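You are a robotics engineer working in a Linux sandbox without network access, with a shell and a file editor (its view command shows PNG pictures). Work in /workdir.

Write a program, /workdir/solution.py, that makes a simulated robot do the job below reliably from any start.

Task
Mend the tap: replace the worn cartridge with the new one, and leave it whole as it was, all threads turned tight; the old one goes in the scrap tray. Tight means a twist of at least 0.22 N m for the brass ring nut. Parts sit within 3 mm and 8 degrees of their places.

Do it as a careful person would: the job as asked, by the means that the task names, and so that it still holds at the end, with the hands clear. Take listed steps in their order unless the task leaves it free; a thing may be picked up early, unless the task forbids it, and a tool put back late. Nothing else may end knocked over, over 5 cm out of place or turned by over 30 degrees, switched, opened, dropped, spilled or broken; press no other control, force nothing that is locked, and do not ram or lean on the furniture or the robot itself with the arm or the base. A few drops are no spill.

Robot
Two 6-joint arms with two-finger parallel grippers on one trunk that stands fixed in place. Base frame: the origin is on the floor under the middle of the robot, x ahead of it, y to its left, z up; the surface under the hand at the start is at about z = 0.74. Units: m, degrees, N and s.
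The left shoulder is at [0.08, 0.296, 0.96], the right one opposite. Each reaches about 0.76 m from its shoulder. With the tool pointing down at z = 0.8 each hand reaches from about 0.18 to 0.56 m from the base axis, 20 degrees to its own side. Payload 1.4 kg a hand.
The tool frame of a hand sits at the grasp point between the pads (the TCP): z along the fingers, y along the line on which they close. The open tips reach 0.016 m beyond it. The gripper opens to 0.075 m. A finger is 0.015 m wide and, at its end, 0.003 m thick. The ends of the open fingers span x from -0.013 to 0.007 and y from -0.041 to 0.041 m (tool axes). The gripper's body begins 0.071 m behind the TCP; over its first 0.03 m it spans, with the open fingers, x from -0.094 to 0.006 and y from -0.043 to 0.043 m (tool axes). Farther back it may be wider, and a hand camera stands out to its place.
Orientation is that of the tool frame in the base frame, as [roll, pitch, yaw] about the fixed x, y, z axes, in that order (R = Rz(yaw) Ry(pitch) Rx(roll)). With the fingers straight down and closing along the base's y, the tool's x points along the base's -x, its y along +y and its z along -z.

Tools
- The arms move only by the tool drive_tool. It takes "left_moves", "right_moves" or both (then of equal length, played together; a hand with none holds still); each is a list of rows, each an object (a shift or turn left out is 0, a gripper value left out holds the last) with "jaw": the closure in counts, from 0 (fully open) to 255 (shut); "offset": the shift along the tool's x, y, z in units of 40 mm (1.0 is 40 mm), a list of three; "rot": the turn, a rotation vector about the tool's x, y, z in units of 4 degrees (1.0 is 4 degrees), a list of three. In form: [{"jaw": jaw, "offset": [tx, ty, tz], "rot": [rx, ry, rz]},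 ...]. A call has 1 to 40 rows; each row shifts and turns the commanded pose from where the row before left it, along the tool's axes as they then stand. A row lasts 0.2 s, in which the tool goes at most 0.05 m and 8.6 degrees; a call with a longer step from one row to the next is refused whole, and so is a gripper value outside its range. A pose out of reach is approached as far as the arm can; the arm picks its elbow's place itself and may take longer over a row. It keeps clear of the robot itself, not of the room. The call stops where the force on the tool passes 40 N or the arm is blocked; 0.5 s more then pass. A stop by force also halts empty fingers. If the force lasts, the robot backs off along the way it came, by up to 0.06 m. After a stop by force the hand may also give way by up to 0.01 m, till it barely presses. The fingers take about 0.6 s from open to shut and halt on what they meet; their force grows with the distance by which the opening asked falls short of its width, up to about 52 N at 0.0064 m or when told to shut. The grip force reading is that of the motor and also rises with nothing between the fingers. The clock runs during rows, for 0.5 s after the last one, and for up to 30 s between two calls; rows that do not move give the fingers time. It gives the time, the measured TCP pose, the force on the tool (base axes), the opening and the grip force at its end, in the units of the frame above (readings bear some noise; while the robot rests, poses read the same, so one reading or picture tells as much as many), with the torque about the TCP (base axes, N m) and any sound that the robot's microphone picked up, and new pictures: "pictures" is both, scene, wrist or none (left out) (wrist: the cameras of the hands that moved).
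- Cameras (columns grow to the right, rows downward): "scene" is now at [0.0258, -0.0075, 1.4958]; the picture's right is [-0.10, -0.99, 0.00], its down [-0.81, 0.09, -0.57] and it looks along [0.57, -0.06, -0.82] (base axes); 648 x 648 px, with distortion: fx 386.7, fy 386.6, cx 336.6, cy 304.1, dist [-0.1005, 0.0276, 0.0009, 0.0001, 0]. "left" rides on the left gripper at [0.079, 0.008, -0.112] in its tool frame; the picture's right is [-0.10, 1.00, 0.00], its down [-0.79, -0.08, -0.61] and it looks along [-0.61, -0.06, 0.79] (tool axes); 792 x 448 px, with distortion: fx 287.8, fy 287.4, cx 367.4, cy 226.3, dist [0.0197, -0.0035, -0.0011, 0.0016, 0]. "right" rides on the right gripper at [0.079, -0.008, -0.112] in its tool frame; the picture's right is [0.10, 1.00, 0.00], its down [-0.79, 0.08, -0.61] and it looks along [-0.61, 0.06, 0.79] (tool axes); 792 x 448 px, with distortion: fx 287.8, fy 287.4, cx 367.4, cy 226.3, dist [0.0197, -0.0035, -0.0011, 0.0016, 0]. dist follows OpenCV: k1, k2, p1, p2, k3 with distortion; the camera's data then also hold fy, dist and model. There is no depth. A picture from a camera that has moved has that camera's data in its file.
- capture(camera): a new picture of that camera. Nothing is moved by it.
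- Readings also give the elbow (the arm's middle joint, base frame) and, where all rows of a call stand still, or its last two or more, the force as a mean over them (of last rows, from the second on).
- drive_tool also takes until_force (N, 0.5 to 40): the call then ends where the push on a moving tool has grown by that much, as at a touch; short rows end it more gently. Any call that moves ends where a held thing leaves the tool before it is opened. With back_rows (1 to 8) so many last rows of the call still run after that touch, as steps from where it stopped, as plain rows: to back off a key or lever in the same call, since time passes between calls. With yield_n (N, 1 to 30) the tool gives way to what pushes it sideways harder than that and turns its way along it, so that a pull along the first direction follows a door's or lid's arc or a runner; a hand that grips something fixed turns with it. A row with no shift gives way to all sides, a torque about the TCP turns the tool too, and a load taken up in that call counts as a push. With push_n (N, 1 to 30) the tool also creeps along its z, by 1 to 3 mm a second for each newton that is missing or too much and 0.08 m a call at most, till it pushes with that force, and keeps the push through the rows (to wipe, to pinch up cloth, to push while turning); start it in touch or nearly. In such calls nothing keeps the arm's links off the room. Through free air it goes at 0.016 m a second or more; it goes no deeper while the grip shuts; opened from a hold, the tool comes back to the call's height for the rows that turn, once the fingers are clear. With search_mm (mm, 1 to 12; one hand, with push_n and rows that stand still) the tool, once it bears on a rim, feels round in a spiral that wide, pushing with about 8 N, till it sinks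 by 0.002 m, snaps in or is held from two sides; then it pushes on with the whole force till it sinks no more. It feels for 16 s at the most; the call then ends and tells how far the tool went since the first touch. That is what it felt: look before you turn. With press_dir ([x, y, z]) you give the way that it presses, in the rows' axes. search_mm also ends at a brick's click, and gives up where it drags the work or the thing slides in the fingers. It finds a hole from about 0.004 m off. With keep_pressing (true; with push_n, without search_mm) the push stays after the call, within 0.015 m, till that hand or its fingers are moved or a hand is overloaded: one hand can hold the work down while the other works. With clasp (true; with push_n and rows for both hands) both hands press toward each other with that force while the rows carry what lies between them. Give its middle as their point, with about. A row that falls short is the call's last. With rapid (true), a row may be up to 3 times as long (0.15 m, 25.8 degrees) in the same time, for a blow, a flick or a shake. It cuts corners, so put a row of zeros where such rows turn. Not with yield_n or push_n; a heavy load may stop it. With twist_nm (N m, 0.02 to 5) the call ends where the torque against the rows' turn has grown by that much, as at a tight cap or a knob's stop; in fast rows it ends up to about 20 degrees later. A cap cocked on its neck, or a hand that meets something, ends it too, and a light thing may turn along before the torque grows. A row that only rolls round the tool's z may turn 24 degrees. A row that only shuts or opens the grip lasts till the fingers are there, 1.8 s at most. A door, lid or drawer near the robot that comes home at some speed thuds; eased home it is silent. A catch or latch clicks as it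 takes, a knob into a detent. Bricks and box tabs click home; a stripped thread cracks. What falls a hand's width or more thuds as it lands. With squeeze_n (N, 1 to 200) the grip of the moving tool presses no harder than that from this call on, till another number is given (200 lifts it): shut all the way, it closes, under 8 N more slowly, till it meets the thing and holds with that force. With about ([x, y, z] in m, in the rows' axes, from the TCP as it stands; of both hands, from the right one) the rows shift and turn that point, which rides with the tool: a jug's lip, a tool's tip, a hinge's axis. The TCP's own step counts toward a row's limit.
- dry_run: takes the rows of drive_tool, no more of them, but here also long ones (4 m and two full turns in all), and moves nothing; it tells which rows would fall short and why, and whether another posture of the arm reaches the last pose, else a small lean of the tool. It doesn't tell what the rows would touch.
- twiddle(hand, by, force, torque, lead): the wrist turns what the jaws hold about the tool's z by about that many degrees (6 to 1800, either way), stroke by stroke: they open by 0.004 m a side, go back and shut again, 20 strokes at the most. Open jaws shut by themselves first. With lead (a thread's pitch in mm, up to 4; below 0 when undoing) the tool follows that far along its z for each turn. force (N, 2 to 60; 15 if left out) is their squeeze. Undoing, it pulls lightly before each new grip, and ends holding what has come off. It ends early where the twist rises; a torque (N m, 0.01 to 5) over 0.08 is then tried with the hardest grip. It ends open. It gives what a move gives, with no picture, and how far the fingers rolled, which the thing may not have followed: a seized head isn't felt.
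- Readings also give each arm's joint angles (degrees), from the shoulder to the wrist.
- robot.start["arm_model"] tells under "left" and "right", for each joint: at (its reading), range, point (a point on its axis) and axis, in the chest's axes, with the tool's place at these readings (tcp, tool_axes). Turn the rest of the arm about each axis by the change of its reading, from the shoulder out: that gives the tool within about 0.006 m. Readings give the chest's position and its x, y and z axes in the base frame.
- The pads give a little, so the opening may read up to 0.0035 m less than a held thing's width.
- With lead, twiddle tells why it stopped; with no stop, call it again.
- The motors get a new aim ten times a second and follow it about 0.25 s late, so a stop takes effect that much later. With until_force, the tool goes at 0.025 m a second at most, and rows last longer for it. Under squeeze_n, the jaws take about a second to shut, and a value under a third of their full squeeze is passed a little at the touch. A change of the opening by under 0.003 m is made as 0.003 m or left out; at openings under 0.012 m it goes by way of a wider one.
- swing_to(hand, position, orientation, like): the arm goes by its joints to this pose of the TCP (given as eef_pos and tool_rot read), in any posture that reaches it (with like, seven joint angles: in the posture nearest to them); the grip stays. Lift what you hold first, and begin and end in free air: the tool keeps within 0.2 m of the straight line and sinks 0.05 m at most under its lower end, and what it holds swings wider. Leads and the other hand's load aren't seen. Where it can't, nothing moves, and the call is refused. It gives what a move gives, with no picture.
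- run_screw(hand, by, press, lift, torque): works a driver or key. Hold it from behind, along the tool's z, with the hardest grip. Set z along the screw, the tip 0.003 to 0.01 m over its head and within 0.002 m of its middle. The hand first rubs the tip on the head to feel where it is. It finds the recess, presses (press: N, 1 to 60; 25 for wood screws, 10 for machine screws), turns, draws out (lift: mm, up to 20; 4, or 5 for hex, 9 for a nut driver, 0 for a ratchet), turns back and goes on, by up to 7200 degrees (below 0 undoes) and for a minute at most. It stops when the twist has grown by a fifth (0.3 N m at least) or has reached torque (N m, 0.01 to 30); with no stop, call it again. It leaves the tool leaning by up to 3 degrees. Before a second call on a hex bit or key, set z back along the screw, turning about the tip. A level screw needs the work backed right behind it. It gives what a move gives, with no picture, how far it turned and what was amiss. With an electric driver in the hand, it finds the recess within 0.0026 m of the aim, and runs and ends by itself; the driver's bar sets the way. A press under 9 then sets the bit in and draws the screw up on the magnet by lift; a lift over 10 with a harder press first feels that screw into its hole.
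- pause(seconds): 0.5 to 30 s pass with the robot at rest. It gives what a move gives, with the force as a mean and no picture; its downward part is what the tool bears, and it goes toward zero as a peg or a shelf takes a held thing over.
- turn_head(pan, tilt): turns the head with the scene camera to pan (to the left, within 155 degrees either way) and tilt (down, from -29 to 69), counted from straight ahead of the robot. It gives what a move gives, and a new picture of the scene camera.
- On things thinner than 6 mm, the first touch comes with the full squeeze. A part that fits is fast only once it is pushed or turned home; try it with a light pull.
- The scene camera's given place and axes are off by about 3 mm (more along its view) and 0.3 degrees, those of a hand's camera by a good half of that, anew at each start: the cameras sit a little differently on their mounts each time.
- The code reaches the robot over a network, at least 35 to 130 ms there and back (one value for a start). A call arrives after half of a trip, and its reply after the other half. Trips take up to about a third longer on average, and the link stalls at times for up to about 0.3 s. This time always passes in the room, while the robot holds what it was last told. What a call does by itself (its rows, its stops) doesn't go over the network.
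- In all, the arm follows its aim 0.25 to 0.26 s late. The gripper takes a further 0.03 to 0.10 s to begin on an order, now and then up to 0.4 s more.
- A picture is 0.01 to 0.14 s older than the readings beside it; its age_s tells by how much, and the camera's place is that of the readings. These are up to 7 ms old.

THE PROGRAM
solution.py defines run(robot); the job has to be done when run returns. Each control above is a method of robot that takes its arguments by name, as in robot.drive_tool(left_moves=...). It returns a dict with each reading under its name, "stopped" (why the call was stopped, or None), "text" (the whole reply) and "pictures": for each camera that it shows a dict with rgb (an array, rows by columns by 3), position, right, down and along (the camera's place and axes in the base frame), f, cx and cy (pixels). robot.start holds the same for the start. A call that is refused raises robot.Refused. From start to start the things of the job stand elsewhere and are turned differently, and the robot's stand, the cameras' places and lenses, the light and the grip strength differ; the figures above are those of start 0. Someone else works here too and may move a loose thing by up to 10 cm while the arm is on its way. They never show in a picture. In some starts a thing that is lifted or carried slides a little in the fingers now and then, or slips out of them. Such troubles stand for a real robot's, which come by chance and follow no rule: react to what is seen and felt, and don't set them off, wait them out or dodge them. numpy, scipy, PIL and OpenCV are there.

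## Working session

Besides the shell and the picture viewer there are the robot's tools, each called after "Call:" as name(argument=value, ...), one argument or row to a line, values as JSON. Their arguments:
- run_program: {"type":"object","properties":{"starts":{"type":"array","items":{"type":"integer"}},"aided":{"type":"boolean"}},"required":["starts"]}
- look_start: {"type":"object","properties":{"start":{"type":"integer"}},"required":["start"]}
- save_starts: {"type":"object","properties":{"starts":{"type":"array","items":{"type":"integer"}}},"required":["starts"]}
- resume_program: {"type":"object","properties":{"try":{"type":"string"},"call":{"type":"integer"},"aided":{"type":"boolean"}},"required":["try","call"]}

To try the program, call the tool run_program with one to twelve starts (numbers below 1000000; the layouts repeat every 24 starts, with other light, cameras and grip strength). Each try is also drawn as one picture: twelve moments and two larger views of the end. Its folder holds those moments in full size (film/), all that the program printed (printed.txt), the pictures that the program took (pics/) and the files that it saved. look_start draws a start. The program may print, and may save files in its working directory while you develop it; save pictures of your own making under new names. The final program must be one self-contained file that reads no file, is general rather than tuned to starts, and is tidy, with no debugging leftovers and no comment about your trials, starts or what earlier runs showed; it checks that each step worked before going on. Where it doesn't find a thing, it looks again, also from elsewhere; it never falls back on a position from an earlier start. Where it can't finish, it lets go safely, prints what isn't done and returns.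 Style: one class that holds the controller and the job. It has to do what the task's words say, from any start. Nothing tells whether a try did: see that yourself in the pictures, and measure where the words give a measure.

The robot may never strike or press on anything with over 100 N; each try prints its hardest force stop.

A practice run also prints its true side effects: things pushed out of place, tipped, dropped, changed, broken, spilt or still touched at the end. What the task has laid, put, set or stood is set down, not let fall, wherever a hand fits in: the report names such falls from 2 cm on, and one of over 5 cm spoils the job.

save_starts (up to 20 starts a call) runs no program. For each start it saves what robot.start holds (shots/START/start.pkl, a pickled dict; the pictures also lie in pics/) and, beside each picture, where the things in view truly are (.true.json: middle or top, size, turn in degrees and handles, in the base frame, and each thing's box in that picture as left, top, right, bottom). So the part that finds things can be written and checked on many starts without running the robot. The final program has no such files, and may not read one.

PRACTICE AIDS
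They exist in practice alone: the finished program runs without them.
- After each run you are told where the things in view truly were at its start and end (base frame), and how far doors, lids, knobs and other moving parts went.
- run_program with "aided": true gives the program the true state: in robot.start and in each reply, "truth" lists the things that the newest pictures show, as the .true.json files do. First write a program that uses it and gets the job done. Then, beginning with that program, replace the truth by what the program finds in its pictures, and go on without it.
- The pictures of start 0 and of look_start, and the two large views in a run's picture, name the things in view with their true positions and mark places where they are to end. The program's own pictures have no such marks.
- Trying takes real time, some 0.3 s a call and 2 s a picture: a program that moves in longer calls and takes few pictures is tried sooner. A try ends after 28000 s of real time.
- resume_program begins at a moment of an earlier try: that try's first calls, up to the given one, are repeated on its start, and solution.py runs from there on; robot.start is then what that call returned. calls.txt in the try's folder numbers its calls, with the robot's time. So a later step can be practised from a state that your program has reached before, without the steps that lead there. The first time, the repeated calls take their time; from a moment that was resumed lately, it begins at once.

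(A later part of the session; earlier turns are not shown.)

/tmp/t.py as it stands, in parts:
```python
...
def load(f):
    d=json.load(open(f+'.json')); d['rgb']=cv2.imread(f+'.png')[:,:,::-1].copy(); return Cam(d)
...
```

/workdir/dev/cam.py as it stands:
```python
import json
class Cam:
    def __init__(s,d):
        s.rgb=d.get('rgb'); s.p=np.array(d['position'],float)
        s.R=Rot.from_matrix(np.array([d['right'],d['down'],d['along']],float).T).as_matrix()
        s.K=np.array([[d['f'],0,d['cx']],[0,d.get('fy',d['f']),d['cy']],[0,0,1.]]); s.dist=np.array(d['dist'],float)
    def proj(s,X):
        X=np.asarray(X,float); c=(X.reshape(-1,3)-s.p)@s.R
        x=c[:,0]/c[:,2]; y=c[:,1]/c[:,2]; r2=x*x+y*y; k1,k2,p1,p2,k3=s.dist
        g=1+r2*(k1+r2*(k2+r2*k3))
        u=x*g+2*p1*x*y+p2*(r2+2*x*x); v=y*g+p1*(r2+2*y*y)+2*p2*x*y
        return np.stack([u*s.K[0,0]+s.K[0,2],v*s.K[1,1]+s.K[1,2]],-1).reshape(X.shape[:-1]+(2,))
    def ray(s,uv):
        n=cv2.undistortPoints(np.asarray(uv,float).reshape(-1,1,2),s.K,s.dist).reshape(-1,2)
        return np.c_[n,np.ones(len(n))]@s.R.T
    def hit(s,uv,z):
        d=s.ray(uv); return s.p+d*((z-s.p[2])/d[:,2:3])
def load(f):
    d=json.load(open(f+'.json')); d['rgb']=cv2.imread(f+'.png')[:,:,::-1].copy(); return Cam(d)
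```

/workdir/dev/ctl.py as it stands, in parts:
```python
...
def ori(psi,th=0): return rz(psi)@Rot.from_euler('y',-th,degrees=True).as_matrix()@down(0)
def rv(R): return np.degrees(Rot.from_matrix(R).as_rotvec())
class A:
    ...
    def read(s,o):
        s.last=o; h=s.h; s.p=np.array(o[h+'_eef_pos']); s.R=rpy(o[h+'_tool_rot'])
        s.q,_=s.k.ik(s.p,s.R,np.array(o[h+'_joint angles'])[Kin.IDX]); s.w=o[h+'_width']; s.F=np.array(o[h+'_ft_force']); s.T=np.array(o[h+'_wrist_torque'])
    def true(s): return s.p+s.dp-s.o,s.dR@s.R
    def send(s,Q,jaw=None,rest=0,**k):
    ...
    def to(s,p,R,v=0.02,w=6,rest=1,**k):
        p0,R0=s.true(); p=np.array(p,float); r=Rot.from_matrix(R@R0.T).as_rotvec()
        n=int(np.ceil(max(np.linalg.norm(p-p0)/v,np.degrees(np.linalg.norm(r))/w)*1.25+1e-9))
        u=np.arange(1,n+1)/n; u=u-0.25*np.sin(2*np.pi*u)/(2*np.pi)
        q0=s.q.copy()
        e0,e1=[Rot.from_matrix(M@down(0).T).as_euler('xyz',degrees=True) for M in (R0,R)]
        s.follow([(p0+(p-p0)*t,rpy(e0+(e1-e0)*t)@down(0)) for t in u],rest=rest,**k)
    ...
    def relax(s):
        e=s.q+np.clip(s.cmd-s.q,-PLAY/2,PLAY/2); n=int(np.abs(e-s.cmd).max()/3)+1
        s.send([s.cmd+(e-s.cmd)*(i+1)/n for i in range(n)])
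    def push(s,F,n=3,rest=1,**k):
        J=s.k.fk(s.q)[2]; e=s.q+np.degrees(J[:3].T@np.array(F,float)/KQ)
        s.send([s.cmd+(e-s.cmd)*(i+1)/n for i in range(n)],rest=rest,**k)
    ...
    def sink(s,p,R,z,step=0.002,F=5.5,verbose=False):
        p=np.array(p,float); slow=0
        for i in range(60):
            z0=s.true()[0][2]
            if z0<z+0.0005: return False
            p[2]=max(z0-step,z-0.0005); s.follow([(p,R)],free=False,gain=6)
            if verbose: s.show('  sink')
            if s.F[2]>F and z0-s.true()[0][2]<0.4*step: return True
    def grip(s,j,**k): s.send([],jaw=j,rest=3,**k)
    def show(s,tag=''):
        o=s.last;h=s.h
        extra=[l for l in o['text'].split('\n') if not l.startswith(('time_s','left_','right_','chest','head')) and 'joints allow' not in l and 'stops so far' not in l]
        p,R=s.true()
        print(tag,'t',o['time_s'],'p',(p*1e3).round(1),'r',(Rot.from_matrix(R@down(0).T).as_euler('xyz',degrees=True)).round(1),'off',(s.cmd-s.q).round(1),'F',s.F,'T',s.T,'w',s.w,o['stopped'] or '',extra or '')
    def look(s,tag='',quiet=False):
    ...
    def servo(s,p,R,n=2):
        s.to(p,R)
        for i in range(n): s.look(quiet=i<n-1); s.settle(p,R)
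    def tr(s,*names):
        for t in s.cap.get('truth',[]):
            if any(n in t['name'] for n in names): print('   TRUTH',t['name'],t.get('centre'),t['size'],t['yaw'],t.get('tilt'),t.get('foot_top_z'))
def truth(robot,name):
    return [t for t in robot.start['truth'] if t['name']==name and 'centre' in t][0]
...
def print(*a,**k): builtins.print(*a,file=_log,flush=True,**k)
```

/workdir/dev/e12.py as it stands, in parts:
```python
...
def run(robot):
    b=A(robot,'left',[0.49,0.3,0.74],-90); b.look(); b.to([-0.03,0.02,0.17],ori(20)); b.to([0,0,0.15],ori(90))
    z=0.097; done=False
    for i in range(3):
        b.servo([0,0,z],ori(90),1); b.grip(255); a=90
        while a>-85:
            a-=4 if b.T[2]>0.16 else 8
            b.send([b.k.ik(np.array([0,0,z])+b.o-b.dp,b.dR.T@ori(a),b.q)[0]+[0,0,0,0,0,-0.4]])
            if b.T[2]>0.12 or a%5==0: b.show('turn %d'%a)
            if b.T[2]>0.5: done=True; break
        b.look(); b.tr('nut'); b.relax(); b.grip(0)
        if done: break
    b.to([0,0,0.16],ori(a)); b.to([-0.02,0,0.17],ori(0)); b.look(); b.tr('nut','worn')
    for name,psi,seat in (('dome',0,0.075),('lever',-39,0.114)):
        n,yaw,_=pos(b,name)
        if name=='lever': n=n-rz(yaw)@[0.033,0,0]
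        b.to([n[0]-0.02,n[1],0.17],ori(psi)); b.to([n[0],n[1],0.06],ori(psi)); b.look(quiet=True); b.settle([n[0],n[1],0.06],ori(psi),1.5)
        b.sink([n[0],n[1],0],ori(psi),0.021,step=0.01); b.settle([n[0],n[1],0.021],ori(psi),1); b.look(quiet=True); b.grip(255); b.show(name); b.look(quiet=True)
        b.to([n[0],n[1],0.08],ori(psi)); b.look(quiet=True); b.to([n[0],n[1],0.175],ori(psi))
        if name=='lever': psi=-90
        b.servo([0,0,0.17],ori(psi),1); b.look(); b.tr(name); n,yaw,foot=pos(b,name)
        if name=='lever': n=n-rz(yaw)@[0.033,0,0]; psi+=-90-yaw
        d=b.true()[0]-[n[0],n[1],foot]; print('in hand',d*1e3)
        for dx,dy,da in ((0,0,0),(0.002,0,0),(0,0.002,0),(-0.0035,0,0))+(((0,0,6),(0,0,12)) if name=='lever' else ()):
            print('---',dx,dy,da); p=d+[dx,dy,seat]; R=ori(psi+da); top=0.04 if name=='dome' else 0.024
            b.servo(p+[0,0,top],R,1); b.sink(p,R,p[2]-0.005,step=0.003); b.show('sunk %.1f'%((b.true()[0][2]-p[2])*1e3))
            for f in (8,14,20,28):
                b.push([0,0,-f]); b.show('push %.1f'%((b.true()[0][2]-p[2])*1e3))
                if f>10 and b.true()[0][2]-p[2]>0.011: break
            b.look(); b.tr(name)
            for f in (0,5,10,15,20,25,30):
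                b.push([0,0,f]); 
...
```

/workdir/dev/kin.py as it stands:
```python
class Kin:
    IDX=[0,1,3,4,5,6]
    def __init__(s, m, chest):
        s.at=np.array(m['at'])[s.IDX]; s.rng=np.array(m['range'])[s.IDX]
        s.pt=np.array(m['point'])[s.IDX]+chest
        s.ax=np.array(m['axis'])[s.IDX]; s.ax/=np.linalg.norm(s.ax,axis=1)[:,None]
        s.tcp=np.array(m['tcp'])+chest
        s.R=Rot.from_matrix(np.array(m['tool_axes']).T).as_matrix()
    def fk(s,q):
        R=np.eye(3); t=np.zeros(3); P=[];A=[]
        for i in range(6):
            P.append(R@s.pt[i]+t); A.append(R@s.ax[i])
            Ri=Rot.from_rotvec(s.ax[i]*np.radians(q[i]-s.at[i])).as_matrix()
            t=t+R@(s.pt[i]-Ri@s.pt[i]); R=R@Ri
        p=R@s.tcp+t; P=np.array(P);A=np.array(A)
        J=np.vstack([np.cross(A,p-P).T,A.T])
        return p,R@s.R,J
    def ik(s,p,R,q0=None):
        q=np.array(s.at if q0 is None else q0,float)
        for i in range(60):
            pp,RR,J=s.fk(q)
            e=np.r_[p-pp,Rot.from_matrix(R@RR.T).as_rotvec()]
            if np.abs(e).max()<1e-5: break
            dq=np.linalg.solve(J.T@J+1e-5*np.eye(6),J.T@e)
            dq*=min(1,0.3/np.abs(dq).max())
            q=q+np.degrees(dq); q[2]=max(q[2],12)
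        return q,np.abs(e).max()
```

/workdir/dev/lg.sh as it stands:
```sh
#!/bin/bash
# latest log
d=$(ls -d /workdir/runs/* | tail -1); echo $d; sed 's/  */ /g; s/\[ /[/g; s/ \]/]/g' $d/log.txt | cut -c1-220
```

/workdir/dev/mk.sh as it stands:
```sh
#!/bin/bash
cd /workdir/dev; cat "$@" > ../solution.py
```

```bash
cd /workdir; dev/lg.sh | sed 's/ t [0-9.]* p/ p/; s/ off \[[^]]*\]//; s/ corr .* n / n /; s/ T \[[^]]*\]//; s/ r \[[^]]*\]//' | grep -v "^ look" | cut -c1-140
```

```text
/workdir/runs/016_start4
turn 50 p [0.3 -0.7 97.9] F [-5.6 -1.6 -1.8] w 0.0456 
turn 10 p [-0.4 0. 98.1] F [-6.3 0.6 -1.] w 0.0456 
turn -6 p [-0.6 0.4 97.9] F [-7.5 -1.2 -1.4] w 0.0453 
turn -30 p [-0.7 1.1 97.3] F [7.8 0. 2.] w 0.0453 
turn -70 p [-0.8 2.1 96.] F [7.4 -0.4 -0.1] w 0.0453 
turn -86 p [-0.7 2.2 94.9] F [9.1 -0.8 1.4] w 0.0453 
 TRUTH brass ring nut [0.49, 0.3, 0.83] [0.047, 0.047, 0.027] -99.0 0 [0.816, 0.843]
turn 82 p [2. -0.2 95.6] F [-0.1 -0.6 -1.3] w 0.0462 
 TRUTH brass ring nut [0.49, 0.3, 0.83] [0.047, 0.047, 0.027] -103.0 0 [0.816, 0.843]
 TRUTH brass ring nut [0.49, 0.3, 0.83] [0.047, 0.047, 0.027] -103.0 0 [0.816, 0.843]
 TRUTH worn cartridge [0.489, 0.3, 0.838] [0.035, 0.037, 0.066] -91.0 0 [0.805, 0.871]
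dome p [-165. -3.1 21.6] F [-3.1 -0.9 1.1] w 0.0524 
 TRUTH chrome dome [0.492, 0.302, 0.906] [0.054, 0.054, 0.034] -88.0 1 [0.889, 0.923]
in hand [0.0758 -0.8569 21.5521]
--- 0 0 0
sunk 1.2 p [0.2 0.1 97.7] F [5.6 0. 6.5] w 0.0524 
push 0.9 p [0.2 -0.4 97.4] F [-0.8 -0.1 8.] w 0.0524 
push 0.2 p [0.2 -0.4 96.7] F [0.7 0.5 13.9] w 0.0524 
push -1.1 p [0.1 0. 95.4] F [3.7 0.3 20.9] w 0.0524 ['heard: snap']
push -3.2 p [-1.8 0. 93.3] F [1.1 0.2 28.8] w 0.0524 
 TRUTH chrome dome [0.49, 0.3, 0.832] [0.054, 0.054, 0.034] -88.0 0 [0.815, 0.849]
 p [-4.6 -3.2 160.] F [-10.5 0.1 -2.5] w 0.0524 ['heard: pop']
pulled at 20
--- 0.002 0 0
sunk 28.0 p [2.5 -2. 124.5] F [7.6 -0.2 6.4] w 0.0524 
push 27.5 p [2.7 -1.5 124.] F [0.8 0. 8.2] w 0.0524 
push 27.0 p [2.4 -0.8 123.5] F [4.2 0.5 14.9] w 0.0524 
 TRUTH chrome dome [0.493, 0.299, 0.86] [0.054, 0.054, 0.034] -88.0 0 [0.843, 0.877]
pulled at 0
--- 0 0.002 0
sunk 28.4 p [0.5 1.6 125.] F [9.5 0.7 6.2] w 0.0524 
push 27.9 p [0.7 1.5 124.5] F [7. 0.1 8.9] w 0.0524 
push 27.1 p [0.5 1.2 123.7] F [1.5 0.6 13.2] w 0.0524 
 TRUTH chrome dome [0.491, 0.303, 0.86] [0.054, 0.054, 0.034] -88.0 1 [0.842, 0.877]
pulled at 0
--- -0.0035 0 0
sunk 28.1 p [-2.3 -1.7 124.6] F [6. 1.1 7.6] w 0.0524 
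push 27.5 p [-2. -0.7 124.] F [3.7 -0.7 8.6] w 0.0524 
push 26.9 p [-2.1 -0.7 123.4] F [-1.8 -1.2 11.6] w 0.0524 
 TRUTH chrome dome [0.488, 0.299, 0.86] [0.054, 0.054, 0.034] -88.0 0 [0.843, 0.877]
pulled at 0
final p [4.8 -0.8 113.6] F [-1.7 -1. 23.4] w 0.0524 
```

```bash
cd /workdir/dev; python3 - <<'E'
s=open('e12.py').read()
i=s.index("        for dx,dy,da in"); 
s=s[:i]+'''        top=0.036 if name=='dome' else 0.022
        for dx,dy,da in ((0.002,0,0),(0,0.0025,0),(-0.003,-0.001,0))+(((0,0,6),(0,0,12)) if name=='lever' else ())+((0,0,0),):
            print('---',dx,dy,da); p=d+[dx,dy,seat]; R=ori(psi+da)
            b.servo(p+[0,0,top],R,1); b.sink(p,R,p[2]-0.005,step=0.003); b.show('sunk %.1f'%((b.true()[0][2]-p[2])*1e3))
            b.relax(); b.send([],rest=3,push_n=8,search_mm=5); b.show('search %.1f'%((b.true()[0][2]-p[2])*1e3)); b.cmd=b.q.copy()
            b.send([],rest=3); b.show('rest'); b.look(); b.tr(name)
            if dx==dy==da==0: break
            if name=='lever' and da==6:
                for f in (8,14,20,28):
                    b.push([0,0,-f]); b.show('push %.1f'%((b.true()[0][2]-p[2])*1e3))
            for f in (0,5,10,15,20,25,30):
                b.push([0,0,f]); 
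                if 'heard' in b.last['text']: b.show()
                if b.true()[0][2]>p[2]+0.012: break
            print('pulled at',f); b.relax(); b.to(p+[0,0,top+0.012],R,v=0.005)
        for f in (8,14,20,28): b.push([0,0,-f]); b.show('push %.1f'%((b.true()[0][2]-p[2])*1e3))
        b.show('final'); b.relax(); b.grip(0); b.to([0,0,0.165],R); b.to([-0.03,0,0.172],ori(0,5)); b.look(); b.tr(name)
'''
s=s.replace("if b.T[2]>0.12 or a%5==0: b.show","if b.T[2]>0.3: b.show")
open('e13.py','w').write(s)
E
./mk.sh base.py cam.py trk.py kin.py ctl.py e13.py
```

```text
(no output)
```

Call:
resume_program(
  try="013_start4",
  call=516,
  aided=true,
)

```text
start 4: the program ran to its end; ended at 1149 s after 375 calls; force stops 0; side effects: none; picture: runs/017_start4/film.png
truly, at the start (base frame, m): new cartridge middle [0.472, -0.116, 0.773], turned 128.0 degrees; chrome dome middle [0.49, 0.3, 0.832], turned -90.0 degrees; tap lever middle [0.49, 0.268, 0.871], turned -90.0 degrees; scrap tray top [0.455, 0.033, 0.744], turned -86.0 degrees; 60 mm tile wedge middle [0.305, -0.31, 0.746], turned -99.0 degrees; scrap tray middle [0.455, 0.033, 0.755], turned -86.0 degrees
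truly, at the end (base frame, m): new cartridge middle [0.472, -0.116, 0.773], turned 128.0 degrees; chrome dome middle [0.49, 0.3, 0.833], turned -86.0 degrees; tap lever middle [0.487, 0.268, 0.871], turned -96.0 degrees; scrap tray top [0.455, 0.033, 0.744], turned -86.0 degrees; 60 mm tile wedge middle [0.305, -0.31, 0.746], turned -99.0 degrees; scrap tray middle [0.455, 0.033, 0.755], turned -86.0 degrees; leaflet middle [0.776, 0.103, 0.873], turned -101.0 degrees
solution.py:135: RuntimeWarning: invalid value encountered in scalar divide
  C.obs=dict(e=e,n=n,w=w,BX=BX,BU=BU,x=x,cov=cov,rms=np.sqrt(np.sum((r*w)**2)/np.sum(w**2)),sc=sc,r=r,br=(C.proj(BX)-BU))
```

```bash
cd /workdir; dev/lg.sh | sed 's/ off \[[^]]*\]//; s/ corr .* n / n /; s/ T \[[^]]*\]//; s/\] \[0.0[^]]*\]/]/' | grep -v "^ look" | cut -c1-260
```

```text
/workdir/runs/017_start4
turn -86 t 685.0 p [-0.6 4.3 95.2] r [-0.7 0.5 -84.2] F [8.2 -0.8 -0.4] w 0.0453 
 TRUTH brass ring nut [0.49, 0.3, 0.83] -98.0 0 [0.816, 0.843]
turn 82 t 702.7 p [2.2 -1.1 96.9] r [-0.2 0.1 85.2] F [-7.1 -1.5 0.5] w 0.0462 
 TRUTH brass ring nut [0.49, 0.3, 0.83] -103.0 0 [0.816, 0.843]
 TRUTH brass ring nut [0.49, 0.3, 0.83] -103.0 0 [0.816, 0.843]
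 TRUTH worn cartridge [0.489, 0.3, 0.838] -91.0 0 [0.805, 0.871]
dome t 722.7 p [-164.2 -3.8 20.] r [0.1 0. -0.1] F [-0.4 0.2 3.9] w 0.0524 
 TRUTH chrome dome [0.489, 0.302, 0.905] -89.0 0 [0.888, 0.922]
in hand [0.7414 -0.972 21.2758]
--- 0.002 0 0
sunk 27.9 t 746.4 p [2.9 -1.6 124.2] r [-0. -0.1 -0.2] F [4.4 0.1 6.9] w 0.0524 
search 26.8 t 764.7 p [4.6 -1.1 123.1] r [-0.5 -0.2 -0.3] F [-4. 0.1 10.6] w 0.0524 ['the left tool went since the first touch: [0.0017, 0.0005, -0.0004]']
rest t 765.9 p [4.7 -1. 123.1] r [-0.5 -0.2 -0.4] F [-2.3 -0.4 9.6] w 0.0524 
 TRUTH chrome dome [0.494, 0.3, 0.86] -89.0 4 [0.841, 0.879]
pulled at 0
--- 0 0.0025 0
sunk 28.1 t 779.5 p [1.7 0.7 124.4] r [-0. -0.5 -0.2] F [5.9 0.4 7.4] w 0.0524 
search 25.8 t 797.6 p [3.2 2.7 122.1] r [-1.1 -1.7 -0.4] F [-9.2 -1. 8.2] w 0.0524 ['the left tool went since the first touch: [0.001, -0.0002, -0.0012]']
rest t 798.7 p [3.3 2.8 122.2] r [-1.1 -1.7 -0.4] F [-6.3 -1. 7.8] w 0.0524 
 TRUTH chrome dome [0.492, 0.303, 0.86] -89.0 3 [0.84, 0.879]
pulled at 0
--- -0.003 -0.001 0
sunk 29.2 t 812.2 p [-2.3 -3. 125.4] r [0. -0. -0.3] F [6.3 -0.1 5.8] w 0.0524 
search 25.8 t 830.3 p [-3.6 -4.8 122.] r [1.4 -0.9 -1.2] F [5.3 0.5 11.8] w 0.0524 ['the left tool went since the first touch: [-0.0016, -0.0007, -0.0026]']
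rest t 831.5 p [-3.6 -4.9 122.] r [1.4 -0.9 -1.2] F [4. 2.2 11.3] w 0.0524 
 TRUTH chrome dome [0.486, 0.297, 0.859] -90.0 3 [0.841, 0.878]
pulled at 0
--- 0 0 0
sunk 27.5 t 847.2 p [1.6 -1.8 123.8] r [-0.1 -0.3 -0.1] F [4.4 0.9 6.8] w 0.0524 
search 21.6 t 865.5 p [3.3 -3.7 117.9] r [1.5 -3.1 -0.5] F [5.7 1.1 11.5] w 0.0524 ['the left tool went since the first touch: [0.0023, -0.0005, -0.0047]']
rest t 866.7 p [3.2 -3.7 117.8] r [1.5 -3.1 -0.5] F [5.7 1.4 10.5] w 0.0524 
 TRUTH chrome dome [0.494, 0.299, 0.856] -89.0 9 [0.835, 0.878]
push 18.9 t 868.2 p [4. -1.7 115.2] r [1.4 -3.3 -0.2] F [-5.7 0.8 15.1] w 0.0524 
push 18.2 t 869.5 p [3.7 -1.8 114.5] r [1.5 -3.5 -0.3] F [-3. 0.7 23.] w 0.0524 
push 14.5 t 870.9 p [1.4 -1.6 110.8] r [1.5 -3.1 -0.3] F [-1.3 2.4 28.1] w 0.0524 
STOP t 872.3 p [3.8 -1.1 116.] r [1.7 -3.9 -0.3] F [4.5 -0.1 4.2] w 0.0524 stopped in row 4 (left hand): the arm was blocked; the commanded pose is now the measured one ['stopped 
push 19.7 t 872.3 p [3.8 -1.1 116.] r [1.7 -3.9 -0.3] F [4.5 -0.1 4.2] w 0.0524 stopped in row 4 (left hand): the arm was blocked; the commanded pose is now the measured one ['sto
final t 872.3 p [3.8 -1.1 116.] r [1.7 -3.9 -0.3] F [4.5 -0.1 4.2] w 0.0524 stopped in row 4 (left hand): the arm was blocked; the commanded pose is now the measured one ['stopped
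 TRUTH chrome dome [0.494, 0.299, 0.853] -89.0 15 [0.829, 0.877]
lever t 890.5 p [-143.9 126.7 21.7] r [-0. 0.2 -38.9] F [1.1 0.3 0.7] w 0.0412 
 TRUTH tap lever [0.489, 0.261, 0.906] [0.107, 0.042, 0.033] -93.0 1 [0.889, 0.923]
in hand [0.0707 4.6412 22.2722]
--- 0.002 0 0
sunk 1.1 t 915.7 p [1.2 5.1 137.3] r [-0.3 -0. -86.9] F [4.3 -1. 8.1] w 0.0412 
search -1.1 t 934.2 p [1.3 2.1 135.1] r [-1.5 1.3 -86.3] F [-2. -0.3 11.5] w 0.0412 ['the left tool went since the first touch: [0.0004, 0.0002, -0.0016]']
rest t 935.3 p [1.3 2.1 135.1] r [-1.5 1.3 -86.1] F [-1.5 0.8 11.9] w 0.0412 
 TRUTH tap lever [0.49, 0.268, 0.872] [0.107, 0.042, 0.033] -91.0 1 [0.855, 0.889]
pulled at 20
--- 0 0.0025 0
sunk -0.7 t 961.3 p [-0.3 6.6 135.5] r [0.1 -0. -87.1] F [4. -1.5 6.6] w 0.0409 
search -2.4 t 979.4 p [0.8 6.3 133.8] r [-0.2 -0.6 -86.8] F [-3.2 -1.5 11.1] w 0.0409 ['the left tool went since the first touch: [0.0005, 0.0003, -0.0011]']
rest t 980.6 p [0.8 6.3 133.8] r [-0.2 -0.5 -86.8] F [-4.2 -0.9 10.2] w 0.0409 
 TRUTH tap lever [0.488, 0.268, 0.872] [0.107, 0.042, 0.033] -95.0 0 [0.855, 0.889]
pulled at 25
--- -0.003 -0.001 0
sunk 13.5 t 1004.3 p [-1.2 3.7 149.8] r [0.6 0.2 -86.9] F [4.6 -1.2 6.6] w 0.0409 
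STOP t 1021.0 p [-1.8 6.3 143.2] r [4.4 0.9 -86.5] F [-1.3 0.3 -0.4] w 0.0409 stopped in row 3 (left hand): it sank and bears again, or is held from two sides; the commanded pos
search 6.9 t 1021.0 p [-1.8 6.3 143.2] r [4.4 0.9 -86.5] F [-1.3 0.3 -0.4] w 0.0409 stopped in row 3 (left hand): it sank and bears again, or is held from two sides; the command
rest t 1022.1 p [-1.8 6.1 143.3] r [4.4 0.9 -86.6] F [-1.1 -0.4 0.6] w 0.0409 
 TRUTH tap lever [0.486, 0.266, 0.879] [0.107, 0.042, 0.033] -95.0 6 [0.856, 0.902]
pulled at 10
--- 0 0 6
sunk -2.4 t 1045.2 p [-0.1 4.6 133.9] r [0.1 0.1 -81.1] F [3.4 -0.5 7.3] w 0.0409 
search -3.1 t 1063.3 p [0.9 2.2 133.2] r [-0.7 0.7 -80.6] F [-3. 0.4 9.6] w 0.0409 ['the left tool went since the first touch: [0.0005, -0.0001, -0.0005]']
rest t 1064.5 p [0.8 2.3 133.1] r [-0.7 0.6 -80.4] F [-2.8 0.4 10.1] w 0.0409 
 TRUTH tap lever [0.49, 0.268, 0.872] [0.107, 0.042, 0.033] -90.0 0 [0.855, 0.889]
push -3.3 t 1065.9 p [-0.5 4.7 133.] r [-0.7 0.9 -79.8] F [-9.3 0.1 17.1] w 0.0409 
push -4.5 t 1067.3 p [-1.2 4.5 131.8] r [-1.4 1.3 -79.7] F [-7.2 0.5 22.9] w 0.0409 ['heard: snap']
push -11.9 t 1068.7 p [-1.5 4.5 124.4] r [-2.5 1.9 -79.2] F [-7.7 -0.1 26.2] w 0.0412 
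STOP t 1070.2 p [-2.5 6.4 126.5] r [-3.7 3.3 -78.8] F [-2. -1.1 4.] w 0.0412 stopped in row 4 (left hand): the arm was blocked (hand on something outside); the commanded pose 
push -9.8 t 1070.2 p [-2.5 6.4 126.5] r [-3.7 3.3 -78.8] F [-2. -1.1 4.] w 0.0412 stopped in row 4 (left hand): the arm was blocked (hand on something outside); the commanded 
 t 1075.6 p [-1.6 13. 156.] r [-1.1 4.8 -78.7] F [-1.2 -0.5 -2.7] w 0.0406 ['heard: pop']
pulled at 15
--- 0 0 12
sunk 5.1 t 1093.0 p [0.5 3.6 141.4] r [0.3 -0.2 -75.1] F [4.5 -1.3 7.6] w 0.0406 
STOP t 1096.7 p [-1.9 2.4 132.1] r [0.2 -0.2 -75.6] F [-1.7 0.5 -2.4] w 0.0406 stopped in row 3 (left hand): it sank and bears again, or is held from two sides; the commanded p
search -4.2 t 1096.7 p [-1.9 2.4 132.1] r [0.2 -0.2 -75.6] F [-1.7 0.5 -2.4] w 0.0406 stopped in row 3 (left hand): it sank and bears again, or is held from two sides; the comm
rest t 1097.9 p [-1.7 2.4 132.] r [0.2 -0.2 -75.6] F [-2.6 0.1 -1.6] w 0.0406 
 TRUTH tap lever [0.492, 0.268, 0.88] [0.107, 0.042, 0.033] -87.0 4 [0.859, 0.9]
pulled at 10
--- 0 0 0
sunk 2.2 t 1117.7 p [0.2 6.5 138.4] r [0.2 0.2 -86.9] F [-3. -0.1 5.8] w 0.0406 
STOP t 1133.4 p [-0.2 7.2 132.5] r [-0. 1.2 -85.1] F [0. -0.1 -0.3] w 0.0406 stopped in row 3 (left hand): it sank and bears again, or is held from two sides; the commanded pose 
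search -3.7 t 1133.4 p [-0.2 7.2 132.5] r [-0. 1.2 -85.1] F [0. -0.1 -0.3] w 0.0406 stopped in row 3 (left hand): it sank and bears again, or is held from two sides; the commande
rest t 1134.5 p [-0.1 7.1 132.5] r [-0. 1.2 -85.1] F [0.2 -0.6 -0.3] w 0.0406 
 TRUTH tap lever [0.486, 0.268, 0.879] [0.107, 0.042, 0.033] -97.0 2 [0.861, 0.898]
push -4.3 t 1136.0 p [0.7 4.8 132.] r [-0.4 1.1 -85.4] F [-2.7 0. 5.2] w 0.0406 
push -6.0 t 1137.4 p [0.2 4. 130.3] r [-0.5 1. -85.2] F [0.4 -0.5 13.2] w 0.0406 
push -13.3 t 1138.7 p [0. 3.2 123.] r [-1. 1. -85.1] F [3.2 -0.2 17.5] w 0.0406 ['heard: snap']
push -16.0 t 1140.1 p [-2.1 3.1 120.3] r [-1.5 1. -85.1] F [-2. 0.4 26.8] w 0.0406 
final t 1140.1 p [-2.1 3.1 120.3] r [-1.5 1. -85.1] F [-2. 0.4 26.8] w 0.0406 
 TRUTH tap lever [0.487, 0.268, 0.871] [0.107, 0.042, 0.033] -96.0 0 [0.854, 0.888]
```

```bash
cd /workdir/dev; cat > e14.py <<'E'
def run(robot):
    t=truth(robot,'chrome dome'); o=t['centre'][:2]+[0.74]
    b=A(robot,'left',o,t['yaw'])
    b.to([-0.15,0,0.24],ori(0)); b.to([-0.04,0,0.2],ori(0)); b.look(); b.to([-0.03,0,0.185],ori(0)); b.look()
    rec=[]; c0=b.cmd.copy()
    sc=np.array([1,1.6,1,-1.2,1.3,1.2])
    for step,n in ((0.05,22),(-0.05,30),(0.15,9),(-0.15,10),(0.4,4),(-0.4,4)):
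        for i in range(n):
            b.send([b.cmd+step*sc]); y=None
            if (abs(step)==0.05 and i%2) or abs(step)==0.15: b.look(quiet=True); y=(b.obs[-1]['pt']-b.obs[-1]['p'],rv(b.obs[-1]['Rt']@b.obs[-1]['R'].T))
            rec.append((b.cmd-c0,b.q-c0,y))
    pickle.dump(rec,open('rec.pkl','wb'))
E
./mk.sh base.py cam.py trk.py kin.py ctl.py e14.py
```

```text
(no output)
```

Call:
run_program(
  starts=[3],
  aided=true,
)

```text
start 3: the program ran to its end; ended at 77 s after 129 calls; force stops 0; side effects: none; picture: runs/018_start3/film.png
truly, at the start (base frame, m): new cartridge middle [0.574, -0.128, 0.773], turned 159.0 degrees; chrome dome middle [0.49, 0.25, 0.832], turned -90.0 degrees; tap lever middle [0.49, 0.218, 0.871], turned -90.0 degrees; scrap tray top [0.412, -0.284, 0.744], turned -91.0 degrees; scrap tray middle [0.412, -0.284, 0.755], turned -91.0 degrees; 60 mm tile wedge middle [0.305, -0.36, 0.746], turned -99.0 degrees; leaflet middle [0.752, -0.056, 0.873], turned -100.0 degrees
truly, at the end (base frame, m): new cartridge middle [0.574, -0.128, 0.773], turned 159.0 degrees; chrome dome middle [0.49, 0.25, 0.832], turned -90.0 degrees; tap lever middle [0.49, 0.218, 0.871], turned -90.0 degrees; scrap tray top [0.412, -0.284, 0.744], turned -91.0 degrees; scrap tray middle [0.412, -0.284, 0.755], turned -91.0 degrees; 60 mm tile wedge middle [0.305, -0.36, 0.746], turned -99.0 degrees; leaflet middle [0.752, -0.056, 0.873], turned -100.0 degrees
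```

```bash
cd /workdir; python3 - <<'E'
import pickle,numpy as np
np.set_printoptions(precision=2,suppress=True,linewidth=200)
rec=pickle.load(open('runs/018_start3/rec.pkl','rb'))
for c,q,y in rec: print('%5.2f'%c[0],' '.join('%5.2f'%v for v in q),'|',' '.join('%5.2f'%v for v in c-q),'|','' if y is None else (y[0]*1e3).round(1), '' if y is None else y[1].round(1))
E
```

```text
 0.05  0.28  0.72  0.01  0.24  0.43 -0.43 | -0.23 -0.64  0.04 -0.30 -0.37  0.49 |  
 0.10  0.26  0.66  0.23 -0.12  0.46 -0.44 | -0.16 -0.50 -0.13 -0.00 -0.33  0.56 | [-3.3 -0.6 -3.7] [ 1.3  4.4 -1.5]
 0.15  0.25  0.72  0.34 -0.19  0.44 -0.46 | -0.10 -0.48 -0.19  0.01 -0.25  0.64 |  
 0.20  0.25  0.69  0.41 -0.23  0.44 -0.46 | -0.05 -0.37 -0.21 -0.01 -0.18  0.70 | [-3.1 -1.  -4. ] [ 1.4  4.5 -1.5]
 0.25  0.37  0.72  0.48 -0.24  0.45 -0.23 | -0.12 -0.32 -0.23 -0.06 -0.12  0.53 |  
 0.30  0.37  0.63  0.57 -0.34  0.46 -0.24 | -0.07 -0.15 -0.27 -0.02 -0.07  0.60 | [-2.8  0.2 -3.3] [ 1.1  4.3 -1.4]
 0.35  0.37  0.71  0.48 -0.43  0.47 -0.23 | -0.02 -0.15 -0.13  0.01 -0.02  0.65 |  
 0.40  0.35  0.72  0.77 -0.63  0.46 -0.26 |  0.05 -0.08 -0.37  0.15  0.06  0.74 | [-3.4  0.2 -3.5] [ 1.2  4.3 -1.4]
 0.45  0.35  0.69  0.86 -0.78  0.47 -0.26 |  0.10  0.03 -0.41  0.24  0.11  0.80 |  
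 0.50  0.60  0.72  0.78 -0.72  0.71  0.19 | -0.10  0.08 -0.28  0.12 -0.06  0.41 | [-3.   0.9 -3.4] [ 1.3  4.4 -1.3]
 0.55  0.44  0.74  0.85 -0.70  0.70  0.23 |  0.11  0.14 -0.30  0.04  0.02  0.43 |  
 0.60  0.44  0.74  0.85 -0.70  0.70  0.23 |  0.16  0.22 -0.25 -0.02  0.08  0.49 | [-3.   1.4 -3.1] [ 1.1  4.2 -1.3]
 0.65  0.49  0.67  0.98 -0.86  0.72  0.28 |  0.16  0.37 -0.33  0.08  0.13  0.50 |  
 0.70  0.49  0.66  1.03 -1.00  0.74  0.38 |  0.21  0.46 -0.33  0.16  0.17  0.46 | [-3.1  1.6 -3.2] [ 1.1  4.2 -1.3]
 0.75  0.66  0.77  1.01 -0.98  0.94  0.65 |  0.09  0.43 -0.26  0.08  0.03  0.25 |  
 0.80  0.62  0.80  1.22 -1.21  0.95  0.71 |  0.18  0.48 -0.42  0.25  0.09  0.25 | [-3.2  1.7 -3.1] [ 1.2  4.3 -1.2]
 0.85  0.65  0.72  1.35 -1.37  0.97  0.74 |  0.20  0.64 -0.50  0.35  0.14  0.28 |  
 0.90  0.81  0.71  1.65 -1.53  1.15  0.80 |  0.09  0.73 -0.75  0.45  0.02  0.28 | [-2.8  2.  -2.7] [ 1.1  4.1 -1.2]
 0.95  0.80  0.76  1.54 -1.47  1.15  0.79 |  0.15  0.76 -0.59  0.33  0.08  0.35 |  
 1.00  0.82  0.70  1.62 -1.59  1.07  0.81 |  0.18  0.90 -0.62  0.39  0.23  0.39 | [-3.1  1.9 -2.6] [ 1.1  4.2 -1.2]
 1.05  0.88  0.67  1.74 -1.68  1.07  0.77 |  0.17  1.01 -0.69  0.42  0.30  0.49 |  
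 1.10  0.89  0.78  1.57 -1.52  1.05  0.78 |  0.21  0.98 -0.47  0.20  0.38  0.54 | [-3.1  2.2 -2.8] [ 1.   4.2 -1.3]
 1.05  0.93  0.80  1.54 -1.50  1.16  0.82 |  0.12  0.88 -0.49  0.24  0.21  0.44 |  
 1.00  0.92  0.74  1.63 -1.53  1.16  0.81 |  0.08  0.86 -0.63  0.33  0.14  0.39 | [-2.9  2.2 -2.9] [ 1.   4.2 -1.3]
 0.95  0.92  0.77  1.59 -1.52  1.16  0.81 |  0.03  0.75 -0.64  0.38  0.08  0.33 |  
 0.90  0.92  0.74  1.65 -1.55  1.16  0.81 | -0.02  0.70 -0.75  0.47  0.01  0.27 | [-2.5  2.1 -2.7] [ 1.   4.1 -1.3]
 0.85  0.86  0.81  1.24 -1.32  1.07  0.75 | -0.01  0.55 -0.39  0.30  0.04  0.27 |  
 0.80  0.86  0.81  1.24 -1.32  1.07  0.75 | -0.06  0.47 -0.44  0.36 -0.03  0.21 | [-3.   2.7 -3. ] [ 0.8  4.1 -1.3]
 0.75  0.80  0.79  1.16 -1.22  1.07  0.79 | -0.05  0.41 -0.41  0.32 -0.09  0.11 |  
 0.70  0.79  0.78  1.19 -1.25  1.07  0.78 | -0.09  0.34 -0.49  0.41 -0.16  0.06 | [-2.9  1.7 -2.9] [ 1.   4.2 -1.4]
 0.65  0.79  0.76  1.19 -1.22  1.07  0.78 | -0.14  0.28 -0.54  0.44 -0.22  0.00 |  
 0.60  0.69  0.79  1.12 -1.18  1.07  0.78 | -0.09  0.17 -0.52  0.46 -0.29 -0.06 | [-2.8  1.  -3.1] [ 1.   4.1 -1.4]
 0.55  0.75  0.86  1.03 -0.97  1.04  0.74 | -0.20  0.02 -0.48  0.31 -0.32 -0.08 |  
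 0.50  0.75  0.78  1.16 -1.11  1.05  0.74 | -0.25  0.02 -0.66  0.51 -0.40 -0.14 | [-2.9  1.3 -3.2] [ 1.   4.1 -1.3]
 0.45  0.67  0.87  0.97 -1.02  1.05  0.76 | -0.22 -0.15 -0.52  0.48 -0.47 -0.22 |  
 0.40  0.71  0.85  0.96 -0.98  1.06  0.80 | -0.31 -0.21 -0.56  0.50 -0.54 -0.32 | [-3.   1.  -3.6] [ 1.   4.2 -1.4]
 0.35  0.56  0.82  0.99 -1.03  0.75  0.65 | -0.21 -0.26 -0.64  0.61 -0.29 -0.23 |  
 0.30  0.52  0.70  1.07 -0.99  0.75  0.71 | -0.22 -0.22 -0.77  0.63 -0.36 -0.35 | [-3.   0.3 -3.4] [ 1.1  4.1 -1.5]
 0.25  0.54  0.69  1.07 -0.87  0.84  0.73 | -0.29 -0.29 -0.82  0.57 -0.51 -0.43 |  
 0.20  0.54  0.69  0.92 -0.52  0.81  0.74 | -0.34 -0.37 -0.72  0.28 -0.55 -0.50 | [-2.6 -0.6 -3.7] [ 1.2  4.2 -1.5]
 0.15  0.38  0.72  0.85 -0.37  0.78  0.58 | -0.23 -0.48 -0.70  0.19 -0.59 -0.40 |  
 0.10  0.41  0.71  0.62 -0.24  0.80  0.60 | -0.31 -0.55 -0.52  0.12 -0.67 -0.48 | [-2.9 -0.4 -3.8] [ 1.2  4.1 -1.5]
 0.05  0.30  0.66  0.65 -0.35  0.61  0.59 | -0.25 -0.58 -0.60  0.29 -0.55 -0.53 |  
 0.00  0.30  0.61  0.71 -0.36  0.61  0.59 | -0.30 -0.61 -0.71  0.36 -0.61 -0.59 | [-3.4 -0.3 -3.9] [ 1.2  4.1 -1.5]
-0.05  0.28  0.58  0.72 -0.24  0.60  0.57 | -0.33 -0.66 -0.77  0.30 -0.66 -0.63 |  
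-0.10  0.08  0.13  0.46 -0.16  0.34  0.07 | -0.18 -0.29 -0.56  0.28 -0.47 -0.19 | [-3.2 -0.8 -3.9] [ 1.3  4.4 -1.5]
-0.15  0.06  0.07  0.55 -0.19  0.34  0.05 | -0.21 -0.31 -0.70  0.37 -0.53 -0.23 |  
-0.20  0.01  0.07  0.61 -0.15  0.32 -0.00 | -0.21 -0.39 -0.81  0.39 -0.58 -0.24 | [-2.8 -0.8 -3.9] [ 1.3  4.3 -1.5]
-0.25  0.00  0.10  0.55 -0.11  0.32 -0.01 | -0.25 -0.50 -0.80  0.41 -0.65 -0.29 |  
-0.30 -0.12  0.00  0.61 -0.11  0.12 -0.02 | -0.18 -0.48 -0.91  0.47 -0.51 -0.34 | [-2.9 -0.5 -3.8] [ 1.2  4.3 -1.5]
-0.35 -0.12  0.08  0.33  0.10  0.12 -0.03 | -0.23 -0.64 -0.68  0.32 -0.58 -0.39 |  
-0.40 -0.13  0.02  0.31  0.18  0.12 -0.04 | -0.27 -0.66 -0.71  0.30 -0.64 -0.44 | [-3.2 -1.1 -3.9] [ 1.4  4.2 -1.5]
-0.25 -0.11  0.09 -0.07  0.29  0.15 -0.02 | -0.14 -0.49 -0.18  0.01 -0.47 -0.28 | [-3.1 -0.8 -3.7] [ 1.3  4.3 -1.5]
-0.10 -0.03  0.06  0.05  0.22  0.25  0.06 | -0.07 -0.22 -0.15 -0.10 -0.38 -0.18 | [-2.7 -1.  -3.3] [ 1.4  4.4 -1.4]
 0.05  0.03  0.12  0.02  0.08  0.16  0.02 |  0.02 -0.04  0.03 -0.14 -0.10  0.04 | [-3.  -0.2 -3.3] [ 1.3  4.4 -1.4]
 0.20  0.06  0.18  0.11 -0.07  0.17  0.04 |  0.14  0.14  0.09 -0.17  0.09  0.20 | [-3.3  0.4 -3.3] [ 1.2  4.3 -1.3]
 0.35  0.28  0.07  0.56 -0.28  0.56  0.16 |  0.07  0.49 -0.21 -0.14 -0.11  0.26 | [-2.4  1.1 -2.9] [ 1.2  4.2 -1.3]
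 0.50  0.22  0.07  0.49 -0.41  0.48  0.11 |  0.28  0.73  0.01 -0.19  0.17  0.49 | [-2.8  1.  -2.9] [ 1.3  4.4 -1.2]
 0.65  0.32  0.12  0.51 -0.56  0.73  0.50 |  0.33  0.92  0.14 -0.22  0.11  0.28 | [-2.7  0.8 -2.9] [ 1.4  4.4 -1.2]
 0.80  0.65  0.50  0.83 -0.64  0.86  0.63 |  0.15  0.78 -0.03 -0.32  0.18  0.33 | [-2.3  2.4 -2.5] [ 0.9  4.2 -1.3]
 0.95  0.70  0.49  0.80 -0.89  0.91  0.68 |  0.25  1.03  0.15 -0.25  0.33  0.46 | [-2.9  1.3 -2.8] [ 1.3  4.3 -1.2]
 0.80  0.66  0.40  0.94 -0.94  0.90  0.65 |  0.14  0.88 -0.14 -0.02  0.14  0.31 | [-2.6  1.3 -2.9] [ 1.2  4.3 -1.2]
 0.65  0.68  0.53  0.71 -0.55  0.86  0.67 | -0.03  0.51 -0.06 -0.23 -0.02  0.11 | [-2.1  1.2 -2.9] [ 1.2  4.4 -1.2]
 0.50  0.50  0.42  0.75 -0.59  0.77  0.58 |  0.00  0.38 -0.25 -0.01 -0.12  0.02 | [-2.4  0.6 -3.1] [ 1.3  4.3 -1.3]
 0.35  0.48  0.41  0.28 -0.41  0.82  0.66 | -0.13  0.15  0.07 -0.01 -0.36 -0.24 | [-3.  -0.2 -3.7] [ 1.4  4.4 -1.4]
 0.20  0.43  0.46  0.21 -0.29  0.80  0.62 | -0.23 -0.14 -0.01  0.05 -0.54 -0.38 | [-2.8 -0.5 -3.7] [ 1.3  4.3 -1.4]
 0.05  0.29  0.41  0.26 -0.32  0.49  0.48 | -0.24 -0.33 -0.21  0.26 -0.43 -0.42 | [-2.8 -1.2 -3.7] [ 1.4  4.4 -1.5]
-0.10  0.30  0.35  0.35 -0.14  0.57  0.59 | -0.40 -0.51 -0.45  0.26 -0.70 -0.71 | [-2.5 -1.7 -3.7] [ 1.6  4.4 -1.4]
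-0.25  0.08  0.36  0.25  0.03  0.31 -0.03 | -0.33 -0.76 -0.50  0.27 -0.63 -0.27 | [-2.5 -1.6 -4. ] [ 1.5  4.4 -1.4]
-0.40 -0.07 -0.19 -0.02  0.21  0.09  0.02 | -0.33 -0.45 -0.38  0.27 -0.61 -0.50 | [-2.9 -0.9 -4. ] [ 1.3  4.5 -1.5]
-0.55 -0.31 -0.20  0.05  0.35  0.04 -0.22 | -0.24 -0.68 -0.60  0.31 -0.76 -0.44 | [-1.9 -2.6 -3.8] [ 1.8  4.6 -1.4]
-0.15 -0.07 -0.19  0.10  0.01  0.19 -0.09 | -0.08 -0.05 -0.25  0.17 -0.39 -0.09 |  
 0.25  0.05 -0.06  0.21 -0.23  0.21  0.04 |  0.20  0.46  0.04 -0.07  0.12  0.26 |  
 0.65  0.46  0.06  0.84 -0.71  0.82  0.54 |  0.19  0.98 -0.19 -0.07  0.02  0.24 |  
 1.05  0.81  0.55  0.95 -1.00  1.03  1.09 |  0.24  1.13  0.10 -0.26  0.34  0.17 |  
 0.65  0.67  0.64  0.98 -1.01  1.00  0.96 | -0.02  0.40 -0.33  0.23 -0.16 -0.18 |  
 0.25  0.50  0.59  1.01 -0.71  0.73  0.59 | -0.25 -0.19 -0.76  0.41 -0.40 -0.29 |  
-0.15  0.25  0.54  0.50  0.11  0.47  0.44 | -0.40 -0.78 -0.65  0.07 -0.67 -0.62 |  
-0.55 -0.29 -0.45  0.22  0.32 -0.03 -0.10 | -0.26 -0.43 -0.77  0.34 -0.68 -0.56 |  
```

```bash
cd /workdir/dev; cat > e14.py <<'E'
def run(robot):
    t=truth(robot,'chrome dome'); o=t['centre'][:2]+[0.74]
    b=A(robot,'left',o,t['yaw'])
    b.to([-0.15,0,0.24],ori(0)); b.to([-0.05,0,0.2],ori(0)); b.look(); b.to([-0.055,0,0.175],ori(0)); b.look()
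    rec=[]; c0=b.cmd.copy()
    for sc,step,n in (([1,0,0,0,0,0],0.08,16),([1,0,0,0,0,0],-0.08,20),([0,1,1,-1,0,0],0.12,16),([0,1,1,-1,0,0],-0.12,16)):
        for i in range(n):
            b.send([b.cmd+step*np.array(sc)]); o=b.last; y=None
            if sc[0]: b.look(quiet=True); y=b.obs[-1]['pt']
            rec.append((b.cmd-c0,b.q-c0,o['left_eef_pos'],o['left_tool_rot'],o['left_joint angles'],y))
    pickle.dump(rec,open('rec.pkl','wb'))
E
./mk.sh base.py cam.py trk.py kin.py ctl.py e14.py
```

```text
(no output)
```

Call:
run_program(
  starts=[3],
  aided=true,
)

```text
start 3: the program ran to its end; ended at 66 s after 109 calls; force stops 0; side effects: none; picture: runs/019_start3/film.png
truly, at the start (base frame, m): new cartridge middle [0.574, -0.128, 0.773], turned 159.0 degrees; chrome dome middle [0.49, 0.25, 0.832], turned -90.0 degrees; tap lever middle [0.49, 0.218, 0.871], turned -90.0 degrees; scrap tray top [0.412, -0.284, 0.744], turned -91.0 degrees; scrap tray middle [0.412, -0.284, 0.755], turned -91.0 degrees; 60 mm tile wedge middle [0.305, -0.36, 0.746], turned -99.0 degrees; leaflet middle [0.752, -0.056, 0.873], turned -100.0 degrees
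truly, at the end (base frame, m): new cartridge middle [0.574, -0.128, 0.773], turned 159.0 degrees; chrome dome middle [0.49, 0.25, 0.832], turned -90.0 degrees; tap lever middle [0.49, 0.218, 0.871], turned -90.0 degrees; scrap tray top [0.412, -0.284, 0.744], turned -91.0 degrees; scrap tray middle [0.412, -0.284, 0.755], turned -91.0 degrees; 60 mm tile wedge middle [0.305, -0.36, 0.746], turned -99.0 degrees; leaflet middle [0.752, -0.056, 0.873], turned -100.0 degrees
```

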